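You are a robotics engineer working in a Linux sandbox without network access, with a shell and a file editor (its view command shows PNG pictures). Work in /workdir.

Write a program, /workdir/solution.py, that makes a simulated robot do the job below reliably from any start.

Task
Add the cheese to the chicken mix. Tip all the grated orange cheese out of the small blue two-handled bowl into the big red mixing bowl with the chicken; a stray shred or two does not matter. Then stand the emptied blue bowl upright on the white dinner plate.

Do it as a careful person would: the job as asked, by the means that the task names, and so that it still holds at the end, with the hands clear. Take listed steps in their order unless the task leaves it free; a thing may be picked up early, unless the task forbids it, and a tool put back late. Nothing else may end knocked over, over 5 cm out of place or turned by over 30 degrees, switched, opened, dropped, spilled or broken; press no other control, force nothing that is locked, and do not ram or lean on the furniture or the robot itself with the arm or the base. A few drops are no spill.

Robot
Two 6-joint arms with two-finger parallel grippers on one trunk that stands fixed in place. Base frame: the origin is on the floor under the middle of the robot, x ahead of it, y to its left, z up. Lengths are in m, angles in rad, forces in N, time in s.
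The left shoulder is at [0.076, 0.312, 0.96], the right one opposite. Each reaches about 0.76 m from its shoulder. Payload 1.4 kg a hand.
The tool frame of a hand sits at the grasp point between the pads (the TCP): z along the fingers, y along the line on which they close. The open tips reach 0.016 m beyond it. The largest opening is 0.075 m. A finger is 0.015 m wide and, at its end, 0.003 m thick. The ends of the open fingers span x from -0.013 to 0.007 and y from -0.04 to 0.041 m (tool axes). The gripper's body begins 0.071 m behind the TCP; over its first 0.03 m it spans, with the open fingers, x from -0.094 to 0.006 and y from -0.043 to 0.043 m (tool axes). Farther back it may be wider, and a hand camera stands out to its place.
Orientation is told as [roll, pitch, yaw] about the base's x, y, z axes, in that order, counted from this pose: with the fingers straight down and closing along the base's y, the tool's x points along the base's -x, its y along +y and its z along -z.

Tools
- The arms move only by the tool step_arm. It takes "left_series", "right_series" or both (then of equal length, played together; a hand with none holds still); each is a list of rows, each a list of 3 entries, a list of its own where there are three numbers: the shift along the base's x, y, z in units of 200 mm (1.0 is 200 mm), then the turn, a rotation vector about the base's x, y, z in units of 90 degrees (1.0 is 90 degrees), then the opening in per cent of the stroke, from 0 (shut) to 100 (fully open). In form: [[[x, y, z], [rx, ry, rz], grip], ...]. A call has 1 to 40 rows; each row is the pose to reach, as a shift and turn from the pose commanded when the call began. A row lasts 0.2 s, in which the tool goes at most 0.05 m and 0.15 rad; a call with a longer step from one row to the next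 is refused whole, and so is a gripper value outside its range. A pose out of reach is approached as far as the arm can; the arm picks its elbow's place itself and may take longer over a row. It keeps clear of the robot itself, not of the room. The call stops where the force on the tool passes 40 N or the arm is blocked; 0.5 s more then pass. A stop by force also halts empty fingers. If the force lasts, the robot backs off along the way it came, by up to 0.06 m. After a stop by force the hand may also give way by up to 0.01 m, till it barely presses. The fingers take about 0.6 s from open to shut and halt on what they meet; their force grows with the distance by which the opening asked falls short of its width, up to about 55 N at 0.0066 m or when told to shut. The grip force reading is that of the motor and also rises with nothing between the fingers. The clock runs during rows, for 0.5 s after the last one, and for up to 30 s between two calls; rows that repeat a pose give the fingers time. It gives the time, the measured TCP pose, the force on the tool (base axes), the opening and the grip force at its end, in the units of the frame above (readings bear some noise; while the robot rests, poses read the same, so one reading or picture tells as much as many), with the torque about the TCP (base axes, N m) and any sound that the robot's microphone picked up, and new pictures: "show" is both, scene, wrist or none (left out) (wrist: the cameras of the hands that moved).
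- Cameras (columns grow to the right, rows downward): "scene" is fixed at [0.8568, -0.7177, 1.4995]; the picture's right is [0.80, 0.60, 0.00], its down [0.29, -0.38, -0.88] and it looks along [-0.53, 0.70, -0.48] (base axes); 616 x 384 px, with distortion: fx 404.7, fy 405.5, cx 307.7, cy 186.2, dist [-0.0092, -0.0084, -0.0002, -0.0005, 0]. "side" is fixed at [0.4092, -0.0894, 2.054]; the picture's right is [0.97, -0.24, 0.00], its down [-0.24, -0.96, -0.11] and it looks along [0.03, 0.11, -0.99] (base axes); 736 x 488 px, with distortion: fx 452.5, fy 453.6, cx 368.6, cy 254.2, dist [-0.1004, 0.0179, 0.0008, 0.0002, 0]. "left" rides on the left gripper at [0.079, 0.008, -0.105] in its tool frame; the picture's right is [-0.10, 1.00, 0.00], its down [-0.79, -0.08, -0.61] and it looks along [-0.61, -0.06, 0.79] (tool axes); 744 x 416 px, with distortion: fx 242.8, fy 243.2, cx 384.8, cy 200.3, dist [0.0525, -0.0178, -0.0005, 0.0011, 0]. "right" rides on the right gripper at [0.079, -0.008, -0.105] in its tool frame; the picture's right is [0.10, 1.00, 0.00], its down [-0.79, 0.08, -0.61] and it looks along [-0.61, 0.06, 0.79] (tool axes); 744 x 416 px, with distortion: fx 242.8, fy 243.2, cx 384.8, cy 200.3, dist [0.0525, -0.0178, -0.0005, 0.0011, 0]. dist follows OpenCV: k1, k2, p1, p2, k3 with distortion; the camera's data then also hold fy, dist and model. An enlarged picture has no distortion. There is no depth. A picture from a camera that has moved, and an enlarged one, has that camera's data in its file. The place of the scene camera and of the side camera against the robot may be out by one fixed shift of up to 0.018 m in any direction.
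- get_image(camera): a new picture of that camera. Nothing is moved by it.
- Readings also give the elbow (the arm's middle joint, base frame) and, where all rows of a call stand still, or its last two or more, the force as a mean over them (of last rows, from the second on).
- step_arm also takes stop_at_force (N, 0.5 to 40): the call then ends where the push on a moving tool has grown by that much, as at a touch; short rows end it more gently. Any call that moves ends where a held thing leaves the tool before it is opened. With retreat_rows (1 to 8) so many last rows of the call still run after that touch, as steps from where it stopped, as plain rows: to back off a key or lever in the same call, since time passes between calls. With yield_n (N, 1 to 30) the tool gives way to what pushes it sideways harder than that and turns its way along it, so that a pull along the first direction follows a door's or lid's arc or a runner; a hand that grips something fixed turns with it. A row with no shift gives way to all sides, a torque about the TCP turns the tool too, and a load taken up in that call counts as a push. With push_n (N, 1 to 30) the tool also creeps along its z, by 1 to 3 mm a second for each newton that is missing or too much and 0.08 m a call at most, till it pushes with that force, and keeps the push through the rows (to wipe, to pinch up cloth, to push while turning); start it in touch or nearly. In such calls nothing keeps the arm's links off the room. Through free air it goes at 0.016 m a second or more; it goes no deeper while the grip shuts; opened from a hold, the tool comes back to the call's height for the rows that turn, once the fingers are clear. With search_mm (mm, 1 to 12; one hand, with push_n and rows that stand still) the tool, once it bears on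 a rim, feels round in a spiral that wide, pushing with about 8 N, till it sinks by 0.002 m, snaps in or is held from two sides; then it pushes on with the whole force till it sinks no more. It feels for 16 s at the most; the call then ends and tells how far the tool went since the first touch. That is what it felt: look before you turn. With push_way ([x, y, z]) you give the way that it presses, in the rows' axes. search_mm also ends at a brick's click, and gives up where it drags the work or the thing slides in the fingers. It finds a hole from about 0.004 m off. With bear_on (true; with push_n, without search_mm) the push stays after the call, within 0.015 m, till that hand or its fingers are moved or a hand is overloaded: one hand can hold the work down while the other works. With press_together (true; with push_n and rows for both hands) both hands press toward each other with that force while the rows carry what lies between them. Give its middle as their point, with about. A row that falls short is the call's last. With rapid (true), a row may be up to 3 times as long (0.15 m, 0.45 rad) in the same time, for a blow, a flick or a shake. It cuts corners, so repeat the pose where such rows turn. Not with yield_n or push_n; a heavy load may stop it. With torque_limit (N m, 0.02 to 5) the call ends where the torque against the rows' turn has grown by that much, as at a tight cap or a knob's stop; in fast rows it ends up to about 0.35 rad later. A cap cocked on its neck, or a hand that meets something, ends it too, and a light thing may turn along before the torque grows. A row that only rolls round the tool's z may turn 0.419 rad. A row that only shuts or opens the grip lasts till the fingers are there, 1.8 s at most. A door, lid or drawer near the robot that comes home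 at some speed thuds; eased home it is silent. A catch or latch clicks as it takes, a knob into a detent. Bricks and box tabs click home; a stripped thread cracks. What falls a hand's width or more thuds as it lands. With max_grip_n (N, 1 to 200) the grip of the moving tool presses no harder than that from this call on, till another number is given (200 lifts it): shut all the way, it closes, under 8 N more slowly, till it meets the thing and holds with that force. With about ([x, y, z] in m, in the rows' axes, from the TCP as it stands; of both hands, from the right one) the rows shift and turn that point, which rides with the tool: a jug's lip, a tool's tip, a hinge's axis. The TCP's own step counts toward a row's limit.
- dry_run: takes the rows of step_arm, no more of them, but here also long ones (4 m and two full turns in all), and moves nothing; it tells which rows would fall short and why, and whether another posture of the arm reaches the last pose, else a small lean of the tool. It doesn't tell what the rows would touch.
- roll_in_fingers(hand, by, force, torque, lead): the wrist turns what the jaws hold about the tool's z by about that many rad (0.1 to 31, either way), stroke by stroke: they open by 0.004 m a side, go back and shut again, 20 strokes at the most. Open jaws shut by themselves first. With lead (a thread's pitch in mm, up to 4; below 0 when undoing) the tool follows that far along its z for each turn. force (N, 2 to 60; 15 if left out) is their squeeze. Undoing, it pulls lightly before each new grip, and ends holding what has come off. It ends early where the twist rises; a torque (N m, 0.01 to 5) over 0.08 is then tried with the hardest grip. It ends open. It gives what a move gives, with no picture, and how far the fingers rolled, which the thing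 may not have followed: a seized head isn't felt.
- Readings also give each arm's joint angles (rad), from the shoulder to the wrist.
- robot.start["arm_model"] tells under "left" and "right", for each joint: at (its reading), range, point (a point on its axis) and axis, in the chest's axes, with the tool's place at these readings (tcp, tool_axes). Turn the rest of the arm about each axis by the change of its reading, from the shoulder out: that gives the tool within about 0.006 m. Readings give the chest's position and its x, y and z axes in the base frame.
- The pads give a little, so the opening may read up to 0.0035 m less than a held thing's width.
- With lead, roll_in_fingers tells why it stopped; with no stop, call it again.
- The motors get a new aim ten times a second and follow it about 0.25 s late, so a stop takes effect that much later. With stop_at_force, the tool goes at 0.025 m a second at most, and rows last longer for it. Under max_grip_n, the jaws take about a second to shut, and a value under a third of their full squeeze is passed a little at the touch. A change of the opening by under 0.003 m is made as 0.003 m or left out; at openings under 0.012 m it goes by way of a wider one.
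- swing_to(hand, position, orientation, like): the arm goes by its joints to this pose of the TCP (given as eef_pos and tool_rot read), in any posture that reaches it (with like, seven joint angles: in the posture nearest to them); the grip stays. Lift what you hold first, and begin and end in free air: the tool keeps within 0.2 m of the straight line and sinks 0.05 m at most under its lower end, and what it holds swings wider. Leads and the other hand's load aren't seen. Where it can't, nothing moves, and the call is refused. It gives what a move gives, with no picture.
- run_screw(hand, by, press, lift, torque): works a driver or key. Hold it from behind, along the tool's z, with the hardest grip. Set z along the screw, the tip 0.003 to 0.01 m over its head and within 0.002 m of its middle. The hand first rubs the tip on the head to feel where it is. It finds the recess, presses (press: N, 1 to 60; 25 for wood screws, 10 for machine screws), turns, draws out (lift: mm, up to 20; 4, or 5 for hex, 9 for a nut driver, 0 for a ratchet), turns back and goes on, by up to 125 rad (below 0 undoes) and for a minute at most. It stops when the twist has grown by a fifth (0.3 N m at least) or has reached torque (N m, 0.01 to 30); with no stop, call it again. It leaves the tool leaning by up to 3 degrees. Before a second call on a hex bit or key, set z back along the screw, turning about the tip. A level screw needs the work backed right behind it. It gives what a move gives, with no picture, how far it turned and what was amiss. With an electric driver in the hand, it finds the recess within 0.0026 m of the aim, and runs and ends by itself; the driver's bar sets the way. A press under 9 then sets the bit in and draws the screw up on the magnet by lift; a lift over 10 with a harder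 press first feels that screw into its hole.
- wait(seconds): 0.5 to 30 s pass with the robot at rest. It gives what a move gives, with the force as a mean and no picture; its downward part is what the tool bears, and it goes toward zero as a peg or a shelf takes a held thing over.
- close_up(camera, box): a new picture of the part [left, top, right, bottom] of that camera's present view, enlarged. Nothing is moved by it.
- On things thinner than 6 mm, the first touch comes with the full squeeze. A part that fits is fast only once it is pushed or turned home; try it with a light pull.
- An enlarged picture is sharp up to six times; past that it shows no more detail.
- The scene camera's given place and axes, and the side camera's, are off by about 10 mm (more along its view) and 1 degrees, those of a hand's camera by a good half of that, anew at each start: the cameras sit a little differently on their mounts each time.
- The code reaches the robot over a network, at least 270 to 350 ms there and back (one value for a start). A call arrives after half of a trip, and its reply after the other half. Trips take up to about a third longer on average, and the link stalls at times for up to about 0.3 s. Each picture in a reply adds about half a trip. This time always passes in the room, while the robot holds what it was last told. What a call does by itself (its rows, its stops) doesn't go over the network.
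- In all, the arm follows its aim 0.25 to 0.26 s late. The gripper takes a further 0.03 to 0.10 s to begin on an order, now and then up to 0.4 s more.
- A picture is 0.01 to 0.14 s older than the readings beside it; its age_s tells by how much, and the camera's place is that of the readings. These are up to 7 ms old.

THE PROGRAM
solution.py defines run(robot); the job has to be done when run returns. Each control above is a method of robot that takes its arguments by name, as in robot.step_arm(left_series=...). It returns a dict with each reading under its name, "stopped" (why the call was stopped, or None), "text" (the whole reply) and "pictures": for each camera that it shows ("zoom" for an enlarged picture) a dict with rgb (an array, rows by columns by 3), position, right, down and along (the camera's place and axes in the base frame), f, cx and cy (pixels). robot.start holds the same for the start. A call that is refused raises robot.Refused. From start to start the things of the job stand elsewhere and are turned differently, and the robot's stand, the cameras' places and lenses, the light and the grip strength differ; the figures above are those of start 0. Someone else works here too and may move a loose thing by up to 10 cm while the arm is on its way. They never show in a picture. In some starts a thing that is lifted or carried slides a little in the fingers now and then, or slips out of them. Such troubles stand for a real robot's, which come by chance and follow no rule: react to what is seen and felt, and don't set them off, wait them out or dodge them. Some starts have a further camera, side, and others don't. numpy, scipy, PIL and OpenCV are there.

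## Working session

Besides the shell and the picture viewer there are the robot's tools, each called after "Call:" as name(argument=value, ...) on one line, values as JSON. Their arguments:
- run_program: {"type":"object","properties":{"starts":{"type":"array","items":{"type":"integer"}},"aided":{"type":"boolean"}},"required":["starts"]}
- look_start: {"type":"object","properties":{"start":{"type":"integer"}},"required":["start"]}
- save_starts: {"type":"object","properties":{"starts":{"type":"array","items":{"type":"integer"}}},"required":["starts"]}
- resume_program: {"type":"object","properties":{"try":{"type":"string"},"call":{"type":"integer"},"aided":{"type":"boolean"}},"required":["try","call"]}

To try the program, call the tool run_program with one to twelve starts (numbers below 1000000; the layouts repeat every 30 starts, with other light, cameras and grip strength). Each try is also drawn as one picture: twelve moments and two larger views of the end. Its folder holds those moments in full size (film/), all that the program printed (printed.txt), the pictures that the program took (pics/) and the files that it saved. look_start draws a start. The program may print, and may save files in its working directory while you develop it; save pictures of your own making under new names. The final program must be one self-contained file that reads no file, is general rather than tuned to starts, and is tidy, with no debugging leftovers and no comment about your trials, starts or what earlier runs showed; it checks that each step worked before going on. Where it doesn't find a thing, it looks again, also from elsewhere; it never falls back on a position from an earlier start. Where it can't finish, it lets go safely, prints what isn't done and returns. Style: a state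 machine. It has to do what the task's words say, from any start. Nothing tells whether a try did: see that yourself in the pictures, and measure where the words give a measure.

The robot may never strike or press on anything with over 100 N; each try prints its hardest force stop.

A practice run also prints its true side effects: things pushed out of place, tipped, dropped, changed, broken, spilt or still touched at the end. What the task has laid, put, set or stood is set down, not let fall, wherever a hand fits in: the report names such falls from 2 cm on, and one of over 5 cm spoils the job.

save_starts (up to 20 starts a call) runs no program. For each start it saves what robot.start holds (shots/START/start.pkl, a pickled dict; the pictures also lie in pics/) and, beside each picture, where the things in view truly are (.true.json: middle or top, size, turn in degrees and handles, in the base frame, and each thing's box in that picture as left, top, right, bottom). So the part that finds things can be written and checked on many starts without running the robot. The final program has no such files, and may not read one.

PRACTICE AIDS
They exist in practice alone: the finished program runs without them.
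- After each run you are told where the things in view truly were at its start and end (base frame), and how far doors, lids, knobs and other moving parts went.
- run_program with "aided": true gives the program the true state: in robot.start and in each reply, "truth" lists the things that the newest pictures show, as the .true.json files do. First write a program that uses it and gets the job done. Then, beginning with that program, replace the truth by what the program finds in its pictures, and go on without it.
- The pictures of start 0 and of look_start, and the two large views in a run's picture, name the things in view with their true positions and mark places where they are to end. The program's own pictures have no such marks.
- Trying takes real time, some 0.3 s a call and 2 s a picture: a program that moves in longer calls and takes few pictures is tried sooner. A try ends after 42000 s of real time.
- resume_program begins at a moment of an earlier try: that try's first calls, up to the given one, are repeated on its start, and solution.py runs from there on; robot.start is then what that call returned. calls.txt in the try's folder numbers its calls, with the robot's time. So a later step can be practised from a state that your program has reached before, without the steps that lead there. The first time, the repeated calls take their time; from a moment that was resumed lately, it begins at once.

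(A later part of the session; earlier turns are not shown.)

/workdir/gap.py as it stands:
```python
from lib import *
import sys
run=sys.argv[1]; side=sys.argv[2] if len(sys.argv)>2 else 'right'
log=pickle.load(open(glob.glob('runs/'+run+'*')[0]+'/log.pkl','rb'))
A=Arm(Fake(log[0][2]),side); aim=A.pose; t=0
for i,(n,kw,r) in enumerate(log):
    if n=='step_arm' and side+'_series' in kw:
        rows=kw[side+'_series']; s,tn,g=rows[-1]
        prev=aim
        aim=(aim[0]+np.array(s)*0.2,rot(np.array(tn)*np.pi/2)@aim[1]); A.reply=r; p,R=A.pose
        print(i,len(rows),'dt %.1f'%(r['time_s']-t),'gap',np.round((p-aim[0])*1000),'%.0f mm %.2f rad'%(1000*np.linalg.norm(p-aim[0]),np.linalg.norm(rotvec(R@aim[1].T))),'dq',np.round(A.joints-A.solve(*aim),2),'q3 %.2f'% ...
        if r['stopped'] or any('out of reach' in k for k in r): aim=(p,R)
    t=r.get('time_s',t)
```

```bash
cd /workdir; cat dev/task.py
```

```text
# ---------------------------------------------------------------- the bowl in a hand

WALL_RADIUS = 0.0565
PINCH_DEPTH, LEAST_DEPTH = 0.025, 0.009
FULL_WEIGHT, EMPTY_WEIGHT = 6.3, 4.2
PLATE_FLOOR = 0.009
CARRY_Z = 1.15
LEAN = rad(45)
HAND_CORNERS = np.array([[x, y, z] for x in (-0.094, 0.1) for y in (-0.05, 0.05) for z in (-0.071, -0.14)]
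                        + [[-0.044, y, z] for y in (-0.05, 0.05) for z in (-0.18, -0.25)])


@dataclass
class Hold:
    """The bowl against a hand that has its right wall: the rim's middle and the
    bowl's frame (ahead, left, axis), both in tool axes."""
    centre: np.ndarray
    frame: np.ndarray

    @property
    def depth(self):
        return self.centre @ self.frame[:, 2]

    def pose(self, centre, frame):
        """The tool pose that gives the bowl this place."""
        axes = frame @ self.frame.T
        return centre - axes @ self.centre, axes

    def bowl(self, position, axes):
        return Body(CHEESE_BOWL, position + axes @ self.centre, axes @ self.frame[:, 2])


def pinch(lean, depth, back=0.0):
    """The hold with the TCP this far under the rim and this far behind its place on the wall."""
    frame = tool_axes(0, lean).T
    return Hold(frame @ [back - 0.008, WALL_RADIUS, depth], frame)


def frame_of(axis, heading):
    return upright_on(axis) @ rot(UP * heading)


def apart(a, b):
    return np.linalg.norm((a.centre - b.centre)[:2])


def azimuth_of(arm, point):
    return np.arctan2(*(point - arm.base)[1::-1])


def take_hold(arm, hold):
    arm.held, arm.load_at = hold, hold.centre - 0.04 * hold.frame[:, 2]


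def carry(arm, *places, **options):
    """Move the held bowl through these places, each a rim's middle and a frame."""
    arm.move(*(arm.held.pose(*place) for place in places), **{"step": 0.02, "turn": 0.06, **options})


def inspect_hold(arm):
    """See that the bowl is still in the fingers, and where it sits now."""
    view = arm.look()
    if not arm.holding:
        raise Upset("the bowl is no longer in the fingers")
    (position, axes), hold = arm.pose, arm.held
    guess = Body(CHEESE_BOWL, hold.centre @ hold.frame, UP)
    seen = near(view.within(position, axes @ hold.frame), guess, np.array([0.01, 0.002, 0.01, 0.12, 0.025]))
    if seen is not None and seen.support > 0.4:
        take_hold(arm, Hold(hold.frame @ seen.centre, hold.frame @ upright_on(seen.axis)))
    return view


def easiest_grip(arm, centre, mixing, handles=None, leans=(LEAN,)):
    """The heading and lean for a bowl that stands here: easy for the joints, clear of
    the mixing bowl and, if their azimuth is given, of the handles. None if out of reach."""
    choices = []
    for turn in rad(np.arange(-55, 56, 5)):
        heading = azimuth_of(arm, centre) + turn
        gap = np.pi / 2 if handles is None else abs(wrap(heading - np.pi / 2 - handles, np.pi))
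        for lean in leans:
            poses = [pinch(lean, *stage).pose(centre, frame_of(UP, heading))
                     for stage in ((PINCH_DEPTH, 0), (-0.05, 0), (-0.1, 0.05))]
            slack = min(arm.slack(arm.solve(*pose)) for pose in poses)
            corners = poses[0][0] + HAND_CORNERS @ poses[0][1].T - mixing.centre
            room = np.maximum(np.hypot(*corners[:, :2].T) - MIXING_BOWL.rings[1][0], corners[:, 2]).min()
            if slack > 0 and room > 0.01 and gap > rad(40):
                merit = (3 * min(slack, 0.3) + 15 * min(room, 0.06) + 2 * min(gap, rad(65))
                         - 0.3 * abs(turn) - abs(lean - LEAN))
                choices.append((merit, heading, lean))
    return max(choices)[1:] if choices else None


def sight_bowl(arm, guess, shift, tilt):
    """The bowl as this hand's camera sees it now, which must be about where it was."""
    view = arm.look()
    seen = near(view, guess, doubts(shift, tilt))
    if seen is None or seen.support < 0.35 or np.linalg.norm(seen.centre - guess.centre) > 3 * shift:
        raise Upset("the bowl is not where it was")
    return seen, view


def grasp(arm, bowl, heading, lean, depth):
    """Close in on the bowl's wall from above, looking at each stage, and pinch it."""
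    def go(to_depth, **options):
        arm.move(pinch(lean, to_depth).pose(bowl.centre, frame), **options)

    frame = frame_of(bowl.axis, heading)
    arm.grip = 50
    go(-0.045, step=0.02)
    for stage in (-0.04, -0.003):
        for _ in range(3):
            go(stage, step=0.008, keep_trim=True)
            arm.settle()
            before, (bowl, _) = bowl, sight_bowl(arm, bowl, 0.012, 0.04)
            if abs((bowl.centre - before.centre) @ frame[:, 1]) < 0.005:
                break
            if stage > -0.02:
                go(-0.03, step=0.008, keep_trim=True)
        else:
            raise Upset("the fingers do not come to lie about the wall")
    arm.set_grip(20)
    go(depth, step=0.005, keep_trim=True)
    arm.set_grip(0)
    take_hold(arm, pinch(lean, depth))
    inspect_hold(arm)
    if arm.opening > 0.016 or arm.held.depth < depth / 2:
        arm.held = None
        raise Upset("the fingers have not got the wall well")


def let_go(arm, frame):
    """Open the fingers a little and draw them out over the rim."""
    arm.held = None
    arm.set_grip(45)
    position, axes = arm.pose
    arm.move((position + 0.07 * frame[:, 2], axes), step=0.008, load=0.0)


def set_down(arm, centre, frame):
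    """Lower the held bowl to this place till the support bears it, and let go."""
    carry(arm, (centre + 0.03 * UP, frame), step=0.012)
    arm.settle(0.003)
    for under in (0.004, 0.014, 0.024, 0.034):
        carry(arm, (centre - under * UP, frame), step=0.004, keep_trim=True)
        arm.stay(5, load=0.0)
        if arm.felt_load() < 1.5:
            return let_go(arm, frame)
    raise Upset("nothing bears the bowl")


# ---------------------------------------------------------------- pouring

# Tilt; how far the lip lies behind the bowl's left side; the hand's heading against
# the arm's azimuth (all in degrees); the lip's height.
POUR = np.array([[0, 55, -25, CARRY_Z], [35, 55, -20, 1.135], [50, 55, -12, 1.12], [65, 50, 0, 1.1],
                 [80, 35, 15, 1.085], [95, 15, 45, 1.08], [110, 0, 72, 1.08], [120, -5, 85, 1.085],
                 [130, -10, 92, 1.09], [140, -15, 100, 1.095]])
THROW = 0.02
MOST_SHORTFALL = 0.1


def tilted(heading, behind, tilt):
    """The frame of a bowl tilted toward its left side or so much behind it, and the way to its lip."""
    lip = level(rad(90 + behind))
    frame = rot(UP * heading) @ rot(np.cross(UP, lip) * rad(tilt))
    return frame, frame @ lip


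def pour_posture(arm, mixing, tilt):
    """The posture that pours at this tilt as near the mixing bowl's middle as the arm
    reaches, and by how much it falls short."""
    behind, heading, height = (np.interp(tilt, POUR[:, 0], column) for column in POUR.T[1:])
    azimuth = azimuth_of(arm, mixing.centre)
    frame, lip = tilted(azimuth + rad(heading), behind, tilt)
    centre = np.append((mixing.centre - THROW * frame[:, 2])[:2], height) - WALL_RADIUS * lip
    for short in np.arange(0, 0.4, 0.005):
        posture = arm.solve(*arm.held.pose(centre - short * level(azimuth), frame))
        if posture[2] > 0.6:
            break
    return posture, short


def steepest_tilt(arm, mixing):
    return max((tilt for tilt in range(110, 141, 2) if arm.slack(pour_posture(arm, mixing, tilt)[0]) > 0), default=110)


def tip_out(arm, mixing):
    """Tilt the bowl about its lip as far as the wrist goes, and shake it. The tilting is
    one call, because the arm sags too far on the way to be let rest there."""
    tilts = np.interp(np.arange(1, 37), (0, 11, 36), (0, 55, steepest_tilt(arm, mixing)))
    path = [pour_posture(arm, mixing, tilt)[0] for tilt in tilts]
    arm.follow(path, load=np.interp(tilts, (90, 120), (arm.load, EMPTY_WEIGHT)))
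    position, axes = arm.place(arm.goal)
    way = 0.02 * unit(axes @ arm.held.frame[:, 2] * [1, 1, 0])
    arm.follow([arm.solve(position + sign * way, axes) for sign in (1, -1) * 12] + [arm.goal] * 3)


def tip_back(arm, mixing):
    tilt = np.degrees(np.arccos(arm.held.bowl(*arm.pose).axis[2]))
    arm.follow([pour_posture(arm, mixing, tilt)[0] for tilt in np.linspace(tilt, 10, 3 + int(tilt / 5))[1:]])


def cheese_in(watcher, bowl):
    """How much cheese the watcher's camera sees in the bowl's mouth, in square metres; None if unclear."""
    view = watcher.look()
    seen = near(view, bowl, doubts(0.025, 0.08))
    if seen is None:
        return None
    pixels = view.project(seen.points())
    box = np.clip(np.concatenate([pixels.min(axis=0) - 30, pixels.max(axis=0) + 30]), 0, view.valid.shape[::-1] * 2)
    view = View(watcher.robot.close_up(camera=watcher.side, box=[int(edge) for edge in box])["pictures"]["zoom"],
                watcher.pose[1] @ watcher.camera_shift)
    seen = near(view, seen, doubts(0.01, 0.08))
    if seen is None or seen.support < 0.3:
        return None
    pixel = np.linalg.norm(seen.centre - view.position) / view.lens[0, 0]
    return (view.mask("orange") & view.hull(seen.ring(0.054))).sum() * pixel**2


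# ---------------------------------------------------------------- the job

# The right hand's TCP, heading and lean; the left hand's are their mirror images.
LOOKOUTS = (((0.30, -0.33, 1.17), 0, 38), ((0.28, -0.42, 1.2), 25, 35), ((0.30, -0.24, 1.2), -15, 35))
SHOWING, SHOWING_TILT = np.array([0.42, 0.02, 1.15]), (rad(30), 20, 70)
WATCHING = np.array([0.32, 0.093, 1.243]), tool_axes(rad(-40), rad(53))
MEETING = np.array([0.27, 0.0, 1.12])
MEETING_AXIS = rot([0, rad(-25), 0]) @ UP
STRAY_CHEESE = 2e-4
OFF_PLATE = 0.035
MOST_VISITS = 6


class Job:
    """The state machine. Each state is a method that returns the next state's name."""

    def __init__(self, robot):
        self.robot = robot
        self.right, self.left = self.arms = Arm(robot, "right"), Arm(robot, "left")
        self.bowl = self.mixing = self.plate = self.handles = None
        self.poured = self.placed = False

    def run(self):
        state, visits = "prepare", Counter()
        while state != "end":
            visits[state] += 1
            if state != "carry_on" and visits[state] > MOST_VISITS:
                state = "give_up"
            try:
                state = getattr(self, state)()
            except (Upset, self.robot.Refused) as trouble:
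                print(f"{state}: {trouble}")
                state = "end" if state == "give_up" else "recover"
        if not self.poured:
            print("Not done: the cheese is not all in the mixing bowl.")
        if not self.placed:
            print("Not done: the blue bowl does not stand on the plate.")

    # -- helpers

    def holder(self):
        return next((arm for arm in self.arms if arm.holding), None)

    def to_lookout(self, arm, number=0):
        (x, y, z), heading, lean = LOOKOUTS[number]
        pose = np.array([x, y * arm.sign, z]), tool_axes(rad(heading) * arm.sign, rad(lean))
        if np.linalg.norm(arm.place(arm.goal)[0] - pose[0]) > 0.001:
            arm.move(pose)

    def locate(self, shape, *arms):
        """Find a thing on the counter with these hands' cameras, from one lookout after
        another, and else with the fixed ones. Gives the thing and its view."""
        for number in range(len(LOOKOUTS)):
            for arm in arms:
                self.to_lookout(arm, number)
                view = arm.look()
                body = sighting(view, shape, arm.pose[0])
                if body is not None:
                    return body.levelled(arm.pose[0], COUNTER_Z), view
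        for camera in {"scene", "side"} & set(self.robot.start["pictures"]):
            view = View(self.robot.get_image(camera=camera)["pictures"][camera])
            body = sighting(view, shape, view.position)
            if body is not None:
                return Body(shape, np.append(body.centre[:2], COUNTER_Z + shape.height), UP), view
        raise Upset(f"no {shape.colour} dish is to be seen")

    def watch_mixing_bowl(self):
        """Look with the left hand whether the mixing bowl has moved."""
        view = self.left.look()
        seen = sighting(view, MIXING_BOWL, self.left.pose[0])
        if seen is None:
            return False
        seen = seen.levelled(self.left.pose[0], COUNTER_Z)
        moved = apart(seen, self.mixing) > 0.035
        if moved:
            self.mixing = seen
        return moved

    def sight_plate(self, arm):
        """The plate as the hand that holds the bowl sees it past the bowl, or None."""
        view = inspect_hold(arm)
        bowl = arm.held.bowl(*arm.pose)
        view.hide(bowl.points())
        view.hide(arm.pose[0] + np.array([[0, 0, 0.02], *HAND_CORNERS[:4] * [0.5, 1, 1]]) @ arm.pose[1].T)
        return sighting(view, PLATE, arm.pose[0])

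    # -- states

    def prepare(self):
        """Raise both hands over the counter's edge and find how their cameras sit."""
        for arm in self.arms:
            _, y, z = arm.pose[0]
            arm.move(([0.24, y, max(z, 1.0) - 0.01], tool_axes(0, rad(10))),
                     ([0.26, -0.33 * arm.sign, 1.06], tool_axes(0, rad(38))))
            self.to_lookout(arm)
            arm.look()
            shift = camera_shift(arm, [self.robot.start, arm.reply])
            arm.camera_shift = np.zeros(3) if shift is None else shift
        self.plate = self.locate(PLATE, self.left)[0]
        return "find"

    def find(self):
        """Find both bowls, and how the blue one's handles lie."""
        self.mixing = self.locate(MIXING_BOWL, *self.arms)[0]
        self.bowl, view = self.locate(CHEESE_BOWL, *self.arms)
        self.handles = handle_votes(view, near(view, self.bowl, doubts(0.02, 0.05)) or self.bowl)
        return "pick"

    def pick(self):
        """Take the blue bowl by its wall and lift it."""
        arm = self.left if self.poured and self.bowl.centre[1] > 0 else self.right
        bowl, looked_along = self.bowl, None
        for _ in range(3):
            grip = easiest_grip(arm, bowl.centre, self.mixing, HANDLE_AZIMUTHS[self.handles.argmax()], rad([45, 52, 38]))
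            if grip is None:
                raise Upset("the blue bowl is out of reach")
            heading, lean = grip
            if looked_along is not None and abs(heading - looked_along) < rad(20):
                break
            arm.move(pinch(lean, -0.1, 0.08).pose(bowl.centre, frame_of(UP, heading)))
            (bowl, view), looked_along = sight_bowl(arm, bowl, 0.02, 0.05), heading
            self.handles = self.handles + handle_votes(view, bowl)
        grasp(arm, bowl, heading, lean, PINCH_DEPTH)
        position, axes = arm.place(arm.goal)
        self.home = position + axes @ arm.held.centre, frame_of(UP, heading)
        arm.move((position + 0.03 * UP, axes), step=0.004, load=EMPTY_WEIGHT if self.poured else FULL_WEIGHT)
        arm.move((position + 0.12 * UP - 0.03 * level(heading), axes), step=0.012)
        arm.load = (arm.load + arm.felt_load()) / 2
        return "carry_on"

    def carry_on(self):
        """Check the hold and choose what is next for the bowl."""
        arm = self.holder()
        if arm is None:
            raise Upset("no hand has the bowl")
        inspect_hold(arm)
        if arm is self.left:
            return "place"
        if self.poured:
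            return "hand_over"
        return "pour" if arm.held.depth > LEAST_DEPTH else "set_back"

    def set_back(self):
        """Stand the bowl where it was taken, to grip it anew."""
        arm, (centre, frame) = self.holder(), self.home
        carry(arm, (np.append(centre[:2], max(centre[2] + 0.1, arm.held.bowl(*arm.pose).centre[2])), frame))
        set_down(arm, centre, frame)
        self.to_lookout(arm)
        return "find"

    def pour(self):
        """Bring the bowl up to the mixing bowl and tip it out there."""
        arm = self.right
        self.to_lookout(self.left)
        self.watch_mixing_bowl()
        position, axes = arm.place(arm.goal)
        over = arm.place(pour_posture(arm, self.mixing, 0)[0])
        arm.move((np.append(position[:2], over[0][2]) - 0.02 * level(azimuth_of(arm, position)), axes), over,
                 step=0.02, turn=0.06)
        inspect_hold(arm)
        if arm.held.depth < LEAST_DEPTH or self.watch_mixing_bowl():
            return "carry_on"
        if pour_posture(arm, self.mixing, 70)[1] > MOST_SHORTFALL:
            raise Upset("the mixing bowl is out of reach")
        try:
            tip_out(arm, self.mixing)
        finally:
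            if arm.holding:
                tip_back(arm, self.mixing)
        return "inspect"

    def inspect(self):
        """Show the bowl's inside to the left hand's camera."""
        carry(self.right, (SHOWING, tilted(*SHOWING_TILT)[0]), turn=0.08)
        inspect_hold(self.right)
        self.left.move(WATCHING)
        left_over = cheese_in(self.left, self.right.held.bowl(*self.right.pose))
        self.to_lookout(self.left)
        self.poured = left_over is not None and left_over < STRAY_CHEESE
        return "carry_on"

    def hand_over(self):
        """Pass the emptied bowl to the left hand, which takes the opposite wall."""
        giver, taker, heading = self.right, self.left, np.pi / 2
        self.to_lookout(taker)
        frame = frame_of(MEETING_AXIS, heading)
        carry(giver, (MEETING + [0.06, 0, CARRY_Z - MEETING[2]], frame_of(MEETING_AXIS, rad(60))), (MEETING, frame))
        giver.settle(0.004)
        inspect_hold(giver)
        bowl = giver.held.bowl(*giver.pose)
        taker.grip = 50
        taker.move(pinch(LEAN, -0.08, 0.07).pose(bowl.centre, frame_of(bowl.axis, -heading)))
        bowl = sight_bowl(taker, bowl, 0.02, 0.06)[0]
        grasp(taker, bowl, -heading, LEAN, PINCH_DEPTH)
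        for share in (0.5, 1.0):
            taker.stay(3, load=share * EMPTY_WEIGHT)
            giver.stay(3, load=(1 - share) * EMPTY_WEIGHT)
        let_go(giver, frame)
        position, axes = giver.place(giver.goal)
        giver.move((position - 0.12 * frame[:, 0], axes))
        self.to_lookout(giver)
        return "carry_on"

    def place(self):
        """Find the plate anew and stand the bowl in its middle."""
        arm, plate = self.left, self.plate
        for attempt in range(4):
            azimuth = azimuth_of(arm, plate.centre) + rad((0, 0, 15, -15)[attempt])
            heading = azimuth + rad(25)
            lookout = np.append((arm.base + 0.3 * level(azimuth + rad(22)))[:2], CARRY_Z + 0.02)
            carry(arm, (lookout, frame_of(UP, heading)))
            seen = self.sight_plate(arm)
            if seen is not None:
                plate = seen.levelled(arm.pose[0], COUNTER_Z)
                break
        else:
            plate = self.locate(PLATE, self.right)[0]
        self.plate = plate
        centre = np.append(plate.centre[:2], COUNTER_Z + PLATE_FLOOR + CHEESE_BOWL.height)
        grip = easiest_grip(arm, centre, self.mixing)
        if grip is None:
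            raise Upset("the plate is out of reach")
        frame = frame_of(UP, grip[0])
        carry(arm, (centre + 0.13 * UP - 0.05 * frame[:, 0], frame), (centre + 0.06 * UP, frame))
        inspect_hold(arm)
        set_down(arm, centre, frame)
        position, axes = arm.place(arm.goal)
        arm.move((position + 0.05 * UP - 0.08 * frame[:, 0], axes))
        return "check"

    def check(self):
        """See that the bowl stands upright in the plate's middle."""
        arm = self.left
        self.to_lookout(arm)
        self.bowl, view = self.locate(CHEESE_BOWL, arm)
        plate = self.locate(PLATE, arm)[0]
        self.plate = plate
        if apart(self.bowl, plate) > OFF_PLATE:
            return "find"
        self.placed = True
        return "end"

    def recover(self):
        """After an upset: draw empty hands back to their lookouts and go on from what is left."""
        for arm in reversed(self.arms):
            if arm.holding:
                continue
            arm.held = None
            if np.linalg.norm(arm.pose[0][:2] - np.array(LOOKOUTS[0][0][:2]) * [1, arm.sign]) > 0.06:
                frame = arm.pose[1] @ pinch(LEAN, 0).frame
                let_go(arm, frame)
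            arm.load = 0.0
            self.to_lookout(arm)
        return "find" if self.holder() is None else "carry_on"

    def give_up(self):
        """Stand the bowl down if a hand has it, and draw back."""
        if self.holder() is self.right:
            self.set_back()
        return "end"


def run(robot):
    Job(robot).run()
```

```bash
cd /workdir; cat dev/harness.py; cat dev/lib.py; cat dev/t7.py; cat dev/gap.py
```

```text
# ---- development harness
import pickle, sys, traceback
np.set_printoptions(precision=4,suppress=True,linewidth=190)
class Spy:
    def __init__(s,robot):
        s.r=robot; s.start=robot.start; s.Refused=robot.Refused; s.log=[('start',None,robot.start)]; s.last=robot.start; s.truth={}; s.upd(robot.start); s.n=0; s.notes=[]
    def upd(s,r):
        for t in r.get('truth') or []: s.truth[t['name']]=t
    def __getattr__(s,name):
        def f(**kw):
            r=getattr(s.r,name)(**kw); s.n+=1; s.log.append((name,kw,r)); s.upd(r)
            if 'time_s' in r: s.last=r
            far=[v for k,v in r.items() if 'reach' in k or 'sound' in k or 'hear' in k]
            if r.get('stopped') or far: print('   !!',s.n,name,r.get('stopped'),far)
            return r
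        return f
    def save(s): pickle.dump(s.log,open('log.pkl','wb')); pickle.dump(s.notes,open('notes.pkl','wb'))
S=None
NAMES={'blue':'cheese bowl','red':'mixing bowl','white':'dinner plate'}
def mm(v): return np.round(np.asarray(v)*1000).astype(int)
def err(b):
    if b is None: return 'None'
    t=S.truth.get(NAMES[b.shape.colour])
    return '%s at %s ax %s sup %.2f'%(b.shape.colour,mm(b.centre),np.round(np.degrees(b.axis[:2])),b.support)+(' err %s'%mm(b.centre-b.shape.height/2*b.axis-np.array(t['centre'])) if t else '')
def spy(owner,name,show):
    g=globals() if owner is None else None
    f=g[name] if g else getattr(owner,name)
    def w(*a,**k):
        r=f(*a,**k); print('  ',S.n,name,show(r,*a,**k)); return r
    if g: g[name]=w
    else: setattr(owner,name,w)
def hold_text(r,arm):
    h=arm.held; p,R=arm.pose; t=S.truth.get('cheese bowl')
    n=h.frame[:,2]; o='%s c %s depth %.0f lean %.0f side %.0f open %.1f W %.1f/%.1f'%(arm.side[0],mm(h.centre@h.frame),1000*h.depth,np.degrees(np.arctan2(-n[0],-n[2])),np.degrees(n[1]),1000*arm.opening,arm.felt_load(),arm.load)
    if t: o+=' err %s tilt %s'%(mm(p+R@(h.centre-0.036*n)-np.array(t['centre'])),t['tilt'])
    return o
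spy(None,'sight_bowl',lambda r,arm,*a:arm.side[0]+' '+err(r[0])+' miss %s'%mm(arm.pose[0]-arm.place(arm.goal)[0]))
spy(None,'sighting',lambda r,*a:err(r))
spy(None,'inspect_hold',hold_text)
spy(None,'cheese_in',lambda r,*a:r)
spy(None,'camera_shift',lambda r,*a:None if r is None else mm(r))
spy(None,'steepest_tilt',lambda r,arm,m:'%d short %s'%(r,[round(pour_posture(arm,m,t)[1],3) for t in (50,70,90)]))
spy(None,'easiest_grip',lambda r,arm,c,m,h=None,*a:(None if r is None else np.degrees(r).round(),'az %.0f'%np.degrees(azimuth_of(arm,c)),None if h is None else 'handles %.0f'%np.degrees(h),(S.truth.get('cheese bowl',{}).get('yaw',0)+90)%180))
spy(Job,'locate',lambda r,*a:err(r[0]))
spy(Job,'watch_mixing_bowl',lambda r,j:(r,err(j.mixing)))
spy(Arm,'stay',lambda r,a,*b,**k:'%s W %.1f/%.1f z %.3f'%(a.side[0],a.felt_load(),a.load,a.pose[0][2])) if 0 else None
_let=let_go
def let_go(arm,frame):
    print('  ',S.n,'let_go',arm.side[0],'W %.1f'%arm.felt_load(),'miss',mm(arm.pose[0]-arm.place(arm.goal)[0])); _let(arm,frame)
for _n in 'prepare find pick carry_on set_back pour inspect hand_over place check recover give_up'.split():
    def _w(f,n):
        def w(self):
            print('==',S.n,n,'t %.0f'%S.last['time_s']); S.notes.append((S.n,n,copy.deepcopy({k:v for k,v in vars(self).items() if k not in('robot','right','left','arms')}),[copy.deepcopy({k:v for k,v in vars(a).items() if k not in('robot','reply')}) for a in self.arms]) and (S.n,n)); return f(self)
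        return w
    setattr(Job,_n,_w(getattr(Job,_n),_n))
def run(robot):
    global S
    S=Spy(robot)
    try: Job(S).run()
    except Exception: traceback.print_exc(file=sys.stdout)
    finally: S.save()
    print('end t',S.last['time_s'],'calls',S.n)cat: dev/lib.py: No such file or directory
cat: dev/t7.py: No such file or directory
cat: dev/gap.py: No such file or directory
```

```bash
cd /workdir; cat lib.py; echo ------; cat t7.py; echo -----; cat gap.py; echo -----; cat an9.py; ls runs; ls runs/017_start4 runs/017_start4/pics | head -50; nproc
```

```text
exec(open('/workdir/dev/core.py').read()); exec(open('/workdir/dev/vision.py').read())
import pickle,glob,time,json
from mont import mont
np.set_printoptions(precision=4,suppress=True,linewidth=170)
class Fake:
    def __init__(s,r): s.start=r
def load(run):
    log=pickle.load(open(glob.glob('runs/'+run+'*')[0]+'/log.pkl','rb')); out=[]; st={}
    for i,e in enumerate(log):
        r=e[-1]; st=dict(st,**r); st['pictures']=r.get('pictures') or {}; st['truth']=r.get('truth'); out.append(st)
    return out
def img(pic):
    v=View(pic); return np.ascontiguousarray(cv2.undistort(pic['rgb'],v.lens,np.array(pic.get('dist',[0.]*5)))[:,:,::-1])
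def draw(im,v,b,col=(0,255,0)):
    P=v.project(b.points()); cv2.polylines(im,[np.round(cv2.convexHull(np.float32(P))*16).astype(np.int32)],True,col,1,cv2.LINE_AA,4)
    cv2.polylines(im,[np.round(v.project(b.ring(b.shape.mouth or b.shape.rings[0][0]))*16).astype(np.int32)],True,col,1,cv2.LINE_AA,4)
def shifts(L):
    out={}
    for s in ('left','right'):
        rs=[r for r in L if s in r['pictures'] and r[s+'_opening']>0.074][:2]
        out[s]=camera_shift(Arm(Fake(rs[-1]),s),rs)
    return out
def view(r,cam,sh):
    if cam in sh: return View(r['pictures'][cam],Arm(Fake(r),cam).pose[1]@sh[cam])
    return View(r['pictures'][cam])
def shot(i):
    s=pickle.load(open(f'/workdir/shots/{i}/start.pkl','rb')); th={}
    for f in glob.glob(f'/workdir/shots/{i}/pics/*.true.json'):
        for t in json.load(open(f))['things']: th[t['name']]=t
    return s,th
------
from lib import *
exec(open('dev/task.py').read())
L=load('017_start4'); sh=shifts(L); ims=[]
P=np.array([0.588,0.343,0.935])
for i in (116,118,162,228):
    r=L[i]; a=Arm(Fake(r),'left'); v=view(r,'left',sh); p,R=a.pose; h=pinch(rad(40),0.02)
    b=near(v,h.bowl(p,R),doubts(0.008,0.08)); v.hide(b.points()); v.hide(p+np.array([[0,0,0.02],*HAND_CORNERS[:4]*[0.5,1,1]])@R.T)
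    im=img(r['pictures']['left']); im[~v.valid]//=3
    t0=time.time(); s=sighting(v,PLATE,p); o=[]
    for off in ([0,0,0],[0.02,0,0],[0,0.03,0],[-0.05,0,0],[0,-0.05,0],[0.07,0.07,0]):
        g=Body(PLATE,P+off,UP).snapped(v,doubts(0.015,0.05),(24,10,4,3)); o.append('%s %.2f'%(np.round((g.centre-P)*1000),g.support))
        if not any(off): draw(im,v,g)
    print(i,None if s is None else (np.round((s.centre-P)*1000),s.support),o); ims.append(im)
for i in (127,171,237,201):
    r=L[i]; a=Arm(Fake(r),'left'); v=view(r,'left',sh); b=sighting(v,CHEESE_BOWL,a.pose[0]); v.hide(Body(CHEESE_BOWL,b.centre,b.axis).points()); s=sighting(v,PLATE,a.pose[0])
    T={t['name']:t for t in r['truth']}; im=img(r['pictures']['left']); draw(im,v,b)
    if s is not None:
        draw(im,v,s); mid=b.centre-0.036*b.axis; ray=mid-v.position; hit=v.position+ray*((s.centre+0.02*s.axis-v.position)@s.axis)/(ray@s.axis)
        print(i,s.support,'raw',np.round(((mid-s.centre)@upright_on(s.axis))*1000),'ray',np.round((hit-s.centre)@upright_on(s.axis)*1000),'tilt',np.degrees(np.arccos(b.axis@s.axis)).round(1),'true',np.round((np.array(T['cheese bowl']['centre'])-T['dinner plate']['centre'])*1000),T['cheese bowl']['tilt'])
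    else: print(i,None,[q.support for q in plates(v)])
    if i in (127,201): ims.append(im)
cv2.imwrite('view/a.png',mont(ims,2,744,416))
-----
from lib import *
import sys
run=sys.argv[1]; side=sys.argv[2] if len(sys.argv)>2 else 'right'
log=pickle.load(open(glob.glob('runs/'+run+'*')[0]+'/log.pkl','rb'))
A=Arm(Fake(log[0][2]),side); aim=A.pose; t=0
for i,(n,kw,r) in enumerate(log):
    if n=='step_arm' and side+'_series' in kw:
        rows=kw[side+'_series']; s,tn,g=rows[-1]
        prev=aim
        aim=(aim[0]+np.array(s)*0.2,rot(np.array(tn)*np.pi/2)@aim[1]); A.reply=r; p,R=A.pose
        print(i,len(rows),'dt %.1f'%(r['time_s']-t),'gap',np.round((p-aim[0])*1000),'%.0f mm %.2f rad'%(1000*np.linalg.norm(p-aim[0]),np.linalg.norm(rotvec(R@aim[1].T))),'dq',np.round(A.joints-A.solve(*aim),2),'q3 %.2f'%A.joints[2],'F',r[side+'_force'],'camz %.3f'%(p+R@[0.079,0,-0.105])[2],(r['stopped'] or '')[:45])
        if r['stopped'] or any('out of reach' in k for k in r): aim=(p,R)
    t=r.get('time_s',t)
-----
from an5 import *
out=[]
for C in ([0.38,0.05,1.15],[0.42,0.08,1.15],[0.42,0.02,1.15],[0.36,0.0,1.15],[0.40,0.12,1.15]):
  C=np.array(C)
  for tilt in (55,60,65,70):
    for hd in (0,15,30):
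      for lam in (20,35,50):
        u=level(rad(90+lam)); M=rot(UP*rad(hd))@rot(np.cross(UP,u)*rad(tilt)); sl=[];gap=[]
        for lean in (33,45,52):
            h=pinch(rad(lean),0.02); load(A,h,4.2); q=A.solve(*h.pose(C,M)); sl.append(A.slack(q)); gap.append(np.linalg.norm(A.place(q-4.2*A.sag(q))[0]-A.place(q)[0]))
        for dist in (0.26,0.30):
          eye=C+dist*M[:,2]; head=np.arctan2(-M[1,2],-M[0,2])
          for lean in (38,45,52):
            R=tool_axes(head,rad(lean)); p=eye-R@[0.079,0.008,-0.105]; L.load=0; s2=L.slack(L.solve(p,R))
            off=(90-tilt)-(52-lean)
            if 17<=off<=27: out.append((min(min(sl),s2),C.tolist(),tilt,hd,lam,dist,lean,np.round(p,3).tolist(),round(np.degrees(head)),round(max(gap),3),round(min(sl),2),round(s2,2)))
for t in (55,60,65,70):
    for o in sorted([o for o in out if o[2]==t],reverse=True)[:5]: print(o[1:])
002_start1
004_start0
005_start0
006_start0
007_start0
007_start15
007_start4
007_start5
008_start0
009_start0
010_start0
010_start4
011_start0
012_start0
013_start8
014_start0
015_start0
016_start0
017_start0
017_start4
runs/017_start4:
calls.txt
film
film.png
log.pkl
notes.pkl
pics
printed.txt
solution.py

runs/017_start4/pics:
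000_left.json
000_left.png
000_right.json
000_right.png
000_scene.json
000_scene.png
000_side.json
000_side.png
004_right.json
004_right.png
008_left.json
008_left.png
009_left.json
009_left.png
010_right.json
010_right.png
011_right.json
011_right.png
014_right.json
014_right.png
019_right.json
019_right.png
024_right.json
024_right.png
029_right.json
029_right.png
034_right.json
034_right.png
035_left.json
035_left.png
038_right.json
038_right.png
039_left.json
039_left.png
047_right.json
047_right.png
056_right.json
056_right.png
057_left.json
2
```

```bash
cd /workdir; cat runs/017_start4/printed.txt | cut -c1-170 | head -130
```

```text
== 0 prepare t 0
   3 camera_shift [0 2 9]
   6 camera_shift [ 6  6 -2]
   7 sighting white at [592 351 944] ax [-1.  1.] sup 0.96 err [ 4  7 10]
   7 locate white at [588 353 935] ax [0. 0.] sup 0.96 err [0 9 1]
== 7 find t 14
   8 sighting red at [ 668   20 1001] ax [-1.  6.] sup 0.90 err [ -2  -5 -21]
   8 locate red at [ 666   32 1022] ax [0. 0.] sup 0.90 err [-4 12  0]
   9 sighting blue at [ 546 -353  982] ax [-3.  5.] sup 0.83 err [ 25 -15   0]
   9 locate blue at [ 542 -339  982] ax [0. 0.] sup 0.83 err [19  2  0]
== 9 pick t 17
   9 easiest_grip (array([-50.,  45.]), 'az -5', 'handles 105', 102.0)
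   11 sight_bowl r blue at [ 524 -344  987] ax [-0.  4.] sup 0.79 err [ 1 -5  5] miss [-2  0  0]
   11 easiest_grip (array([-50.,  45.]), 'az -5', 'handles 105', 102.0)
   15 sight_bowl r blue at [ 520 -343  985] ax [1. 4.] sup 0.79 err [-4 -5  3] miss [0 0 1]
   19 sight_bowl r blue at [ 523 -340  986] ax [1. 4.] sup 0.71 err [-1 -1  4] miss [ 0  0 -2]
   23 inspect_hold r c [ 0 55 20] depth 20 lean 43 side 1 open 6.6 W 0.0/0.0 err [-1 -1  6] tilt 2
== 25 carry_on t 47
   26 inspect_hold r c [ 1 57 19] depth 19 lean 43 side 2 open 6.3 W 5.7/6.1 err [2 1 8] tilt 2
== 26 pour t 48
   27 sighting red at [ 690   26 1031] ax [ 1. -0.] sup 0.82 err [19  6  9]
   27 watch_mixing_bowl (np.False_, 'red at [ 666   32 1022] ax [0. 0.] sup 0.90 err [-4 12  0]')
   29 inspect_hold r c [ 0 55 19] depth 19 lean 42 side 2 open 5.9 W 6.3/6.1 err [2 3 8] tilt 3
   30 sighting red at [ 688   27 1032] ax [ 1. -1.] sup 0.80 err [18  7 10]
   30 watch_mixing_bowl (np.False_, 'red at [ 666   32 1022] ax [0. 0.] sup 0.90 err [-4 12  0]')
   30 steepest_tilt 140 short [np.float64(0.055), np.float64(0.005), np.float64(0.0)]
== 33 inspect t 80
   35 inspect_hold r c [ 2 57 15] depth 15 lean 33 side 1 open 4.6 W 4.8/4.2 err [-7 -1 14] tilt 70
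   !! 36 step_arm None ['row 10 (row 10: the arm would meet the other arm; short by 0.006 m and 0.017 rad)']
inspect: left hand out of reach, approached as far as the arm can
== 37 recover t 89
   37 let_go l W 0.2 miss [0 1 0]
== 40 carry_on t 97
   41 inspect_hold r c [ 3 57 15] depth 15 lean 33 side 1 open 4.6 W 4.5/4.2 err [-7  0 14] tilt 70
== 41 pour t 98
   42 sighting red at [ 694   26 1030] ax [-0. -0.] sup 0.85 err [24  6  8]
   42 watch_mixing_bowl (np.False_, 'red at [ 666   32 1022] ax [0. 0.] sup 0.90 err [-4 12  0]')
   44 inspect_hold r c [ 6 57 11] depth 11 lean 33 side 2 open 4.2 W 3.3/4.2 err [5 1 2] tilt 3
   45 sighting red at [ 688   29 1033] ax [ 1. -0.] sup 0.88 err [18  9 11]
   45 watch_mixing_bowl (np.False_, 'red at [ 666   32 1022] ax [0. 0.] sup 0.90 err [-4 12  0]')
   45 steepest_tilt 140 short [np.float64(0.085), np.float64(0.015), np.float64(0.0)]
   !! 47 step_arm stopped in row 27 (right hand): the arm was blocked; the commanded pose is now the measured one []
pour: stopped in row 27 (right hand): the arm was blocked; the commanded pose is now the measured one
== 49 recover t 132
== 49 carry_on t 132
   50 inspect_hold r c [ 8 57  5] depth 5 lean 29 side 3 open 3.8 W 4.2/4.2 err [7 1 5] tilt 10
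== 50 set_back t 133
   56 let_go r W -1.1 miss [ 1 -1 16]
== 59 find t 157
   60 sighting red at [ 670   19 1002] ax [-1.  5.] sup 0.90 err [ -1  -7 -20]
   60 locate red at [ 668   31 1022] ax [0. 0.] sup 0.90 err [-3 10  0]
   61 sighting blue at [ 548 -355  987] ax [-1.  5.] sup 0.80 err [ 19 -16   5]
   61 locate blue at [ 545 -343  982] ax [0. 0.] sup 0.80 err [16 -1  0]
== 61 pick t 159
   61 easiest_grip (array([-60.,  52.]), 'az -5', 'handles 90', 88.0)
   63 sight_bowl r blue at [ 529 -343  989] ax [1. 3.] sup 0.80 err [ 0 -3  7] miss [-1  0  1]
   63 easiest_grip (array([-60.,  52.]), 'az -5', 'handles 90', 88.0)
   66 sight_bowl r blue at [ 525 -343  987] ax [1. 3.] sup 0.78 err [-5 -3  5] miss [-1  1  0]
   69 sight_bowl r blue at [ 528 -340  987] ax [1. 4.] sup 0.76 err [-2  0  5] miss [ 0  0 -1]
   73 inspect_hold r c [-2 56 21] depth 21 lean 51 side 2 open 8.0 W -0.5/0.0 err [-1  0  6] tilt 1
== 75 carry_on t 187
   76 inspect_hold r c [-3 54 22] depth 22 lean 48 side 2 open 8.0 W 3.5/5.2 err [-1  1 10] tilt 2
== 76 pour t 188
   77 sighting red at [ 690   29 1032] ax [ 1. -0.] sup 0.88 err [18  9 10]
   77 watch_mixing_bowl (np.False_, 'red at [ 668   31 1022] ax [0. 0.] sup 0.90 err [-3 10  0]')
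   79 inspect_hold r c [-3 53 22] depth 22 lean 48 side 2 open 8.0 W 3.1/5.2 err [ 2  4 10] tilt 6
   80 sighting red at [ 690   29 1032] ax [ 1. -1.] sup 0.87 err [18  8 10]
   80 watch_mixing_bowl (np.False_, 'red at [ 668   31 1022] ax [0. 0.] sup 0.90 err [-3 10  0]')
   80 steepest_tilt 140 short [np.float64(0.035), np.float64(0.0), np.float64(0.0)]
== 83 inspect t 220
   85 inspect_hold r c [ 2 56 16] depth 16 lean 36 side 2 open 4.9 W 4.9/4.2 err [-7 -1 15] tilt 72
   88 cheese_in 0.0
== 89 carry_on t 234
   90 inspect_hold r c [ 2 56 15] depth 15 lean 36 side 2 open 4.9 W 4.9/4.2 err [-7 -1 15] tilt 72
== 90 hand_over t 235
   92 inspect_hold r c [ 3 58 15] depth 15 lean 36 side 3 open 4.9 W 3.1/4.2 err [ 4 10  7] tilt 20
   94 sight_bowl l blue at [ 272  -19 1119] ax [-19.   3.] sup 0.71 err [  1 -11   4] miss [ 0  4 -3]
   98 sight_bowl l blue at [ 268  -10 1119] ax [-18.   3.] sup 0.66 err [-3 -2  4] miss [-1  1  0]
   101 sight_bowl l blue at [ 268  -11 1120] ax [-19.   2.] sup 0.63 err [-2 -4  5] miss [-1 -1  0]
   105 inspect_hold l c [-4 53 24] depth 24 lean 43 side 0 open 8.8 W -0.2/0.0 err [-4 -2  9] tilt 20
   109 let_go r W -0.3 miss [ 6 -6  1]
== 113 carry_on t 285
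   114 inspect_hold l c [-3 53 24] depth 24 lean 42 side 2 open 8.4 W 3.6/4.2 err [-3 -3 10] tilt 19
== 114 place t 286
   116 inspect_hold l c [ 4 57 19] depth 19 lean 38 side 2 open 7.0 W 4.0/4.2 err [3 4 3] tilt 4
   116 sighting white at [598 355 948] ax [-1.  0.] sup 0.94 err [10 11 14]
   116 easiest_grip (array([ 6., 45.]), 'az 6', None, 156.0)
   118 inspect_hold l c [ 4 56 19] depth 19 lean 38 side 1 open 6.6 W 3.8/4.2 err [3 3 3] tilt 2
   122 let_go l W 0.2 miss [2 1 4]
== 125 check t 317
   127 sighting blue at [613 364 986] ax [-0.  1.] sup 0.82 err [23 10 -2]
   127 locate blue at [611 366 982] ax [0. 0.] sup 0.82 err [20 12 -6]
   128 sighting None
   130 sighting None
   132 sighting None
   133 sighting white at [580 333 945] ax [ 0. -0.] sup 0.97 err [ -8 -11  10]
   133 locate white at [580 333 935] ax [0. 0.] sup 0.00 err [ -8 -11   1]
== 133 find t 330
   134 sighting red at [ 670   18 1002] ax [-1.  6.] sup 0.90 err [  0  -8 -20]
   134 locate red at [ 668   30 1022] ax [0. 0.] sup 0.90 err [-3  9  0]
   135 sighting blue at [577 347 940] ax [1. 7.] sup 0.90 err [-15 -11 -48]
   135 locate blue at [577 360 982] ax [0. 0.] sup 0.90 err [-14   6  -6]
== 135 pick t 334
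   135 easiest_grip (array([-18.,  45.]), 'az 7', 'handles 140', 132.0)
   137 sight_bowl l blue at [599 357 989] ax [-1.  0.] sup 0.78 err [8 3 1] miss [-6 -1 -2]
   137 easiest_grip (array([-24.,  45.]), 'az 6', 'handles 135', 132.0)
   143 sight_bowl l blue at [590 352 990] ax [-0.  1.] sup 0.81 err [-1 -2  2] miss [ 0 -1 -3]
   148 sight_bowl l blue at [590 353 991] ax [-0.  1.] sup 0.81 err [-1 -1  3] miss [1 0 2]
   151 sight_bowl l blue at [590 354 991] ax [0. 1.] sup 0.76 err [-1 -1  3] miss [1 0 1]
   155 inspect_hold l c [-2 55 22] depth 22 lean 44 side -0 open 7.0 W -0.1/0.0 err [0 0 5] tilt 2
== 157 carry_on t 372
   158 inspect_hold l c [-3 54 23] depth 23 lean 43 side -0 open 7.0 W 4.9/4.5 err [1 1 8] tilt 1
== 158 place t 373
   160 inspect_hold l c [-2 55 22] depth 22 lean 42 side -0 open 6.6 W 4.9/4.5 err [3 2 6] tilt 2
   160 sighting white at [596 354 949] ax [-1.  0.] sup 0.94 err [ 8 10 14]
   160 easiest_grip (array([ 6., 45.]), 'az 6', None, 175.0)
   162 inspect_hold l c [-1 55 21] depth 21 lean 43 side -0 open 6.6 W 4.0/4.5 err [3 2 5] tilt 2
   166 let_go l W -0.2 miss [2 1 7]
== 169 check t 400
   171 sighting blue at [614 364 986] ax [-0.  1.] sup 0.82 err [24 10 -2]
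   171 locate blue at [612 366 982] ax [0. 0.] sup 0.82 err [22 12 -6]
   172 sighting None
   174 sighting None
   176 sighting None
   177 sighting white at [580 333 945] ax [ 0. -0.] sup 0.97 err [ -8 -11  10]
   177 locate white at [580 333 935] ax [0. 0.] sup 0.00 err [ -8 -11   1]
== 177 find t 414
   178 sighting red at [ 670   19 1001] ax [-1.  5.] sup 0.90 err [  0  -7 -21]
   178 locate red at [ 668   31 1022] ax [0. 0.] sup 0.90 err [-3 10  0]
   179 sighting blue at [573 345 940] ax [1. 6.] sup 0.91 err [-18 -13 -47]
```

```bash
cd /workdir; sed -i 's/for i in (127,171,237,201)/for i in (127,171,237)/; s/if i in (127,201)/if i in (127,171)/' t7.py; python t7.py 2>&1 | tail -12
```

```text
116 (array([10., 12., 13.]), 0.9403131535625511) ['[10. 12. 13.] 0.93', '[10. 12. 13.] 0.94', '[10. 12. 13.] 0.94', '[-8.  9. 13.] 0.59', '[  5. -51.   5.] 0.23', '[51. 30. -1.] 0.46']
118 None ['[0. 0. 0.] 0.00', '[20.  0.  0.] 0.00', '[ 0. 30.  0.] 0.00', '[-50.   0.   0.] 0.00', '[  0. -50.   0.] 0.00', '[65. 49. -3.] 0.06']
162 None ['[0. 0. 0.] 0.00', '[20.  0.  0.] 0.00', '[ 0. 30.  0.] 0.00', '[-50.   0.   0.] 0.00', '[  0. -50.   0.] 0.00', '[79. 65. -1.] 0.03']
228 None ['[0. 0. 0.] 0.00', '[20.  0.  0.] 0.00', '[ 0. 30.  0.] 0.00', '[-50.   0.   0.] 0.00', '[  0. -50.   0.] 0.00', '[55. 88. 15.] 0.47']
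127 0.9526260728344373 raw [22. 11.  6.] ray [-3. 10. 20.] tilt 0.3 true [ 3. 10. 30.] 0
171 0.9489805782785319 raw [22. 11.  5.] ray [-3. 10. 20.] tilt 0.4 true [ 2. 10. 30.] 0
237 0.955368449392454 raw [20. 10.  6.] ray [-4.  9. 20.] tilt 0.3 true [ 1.  9. 30.] 0
```

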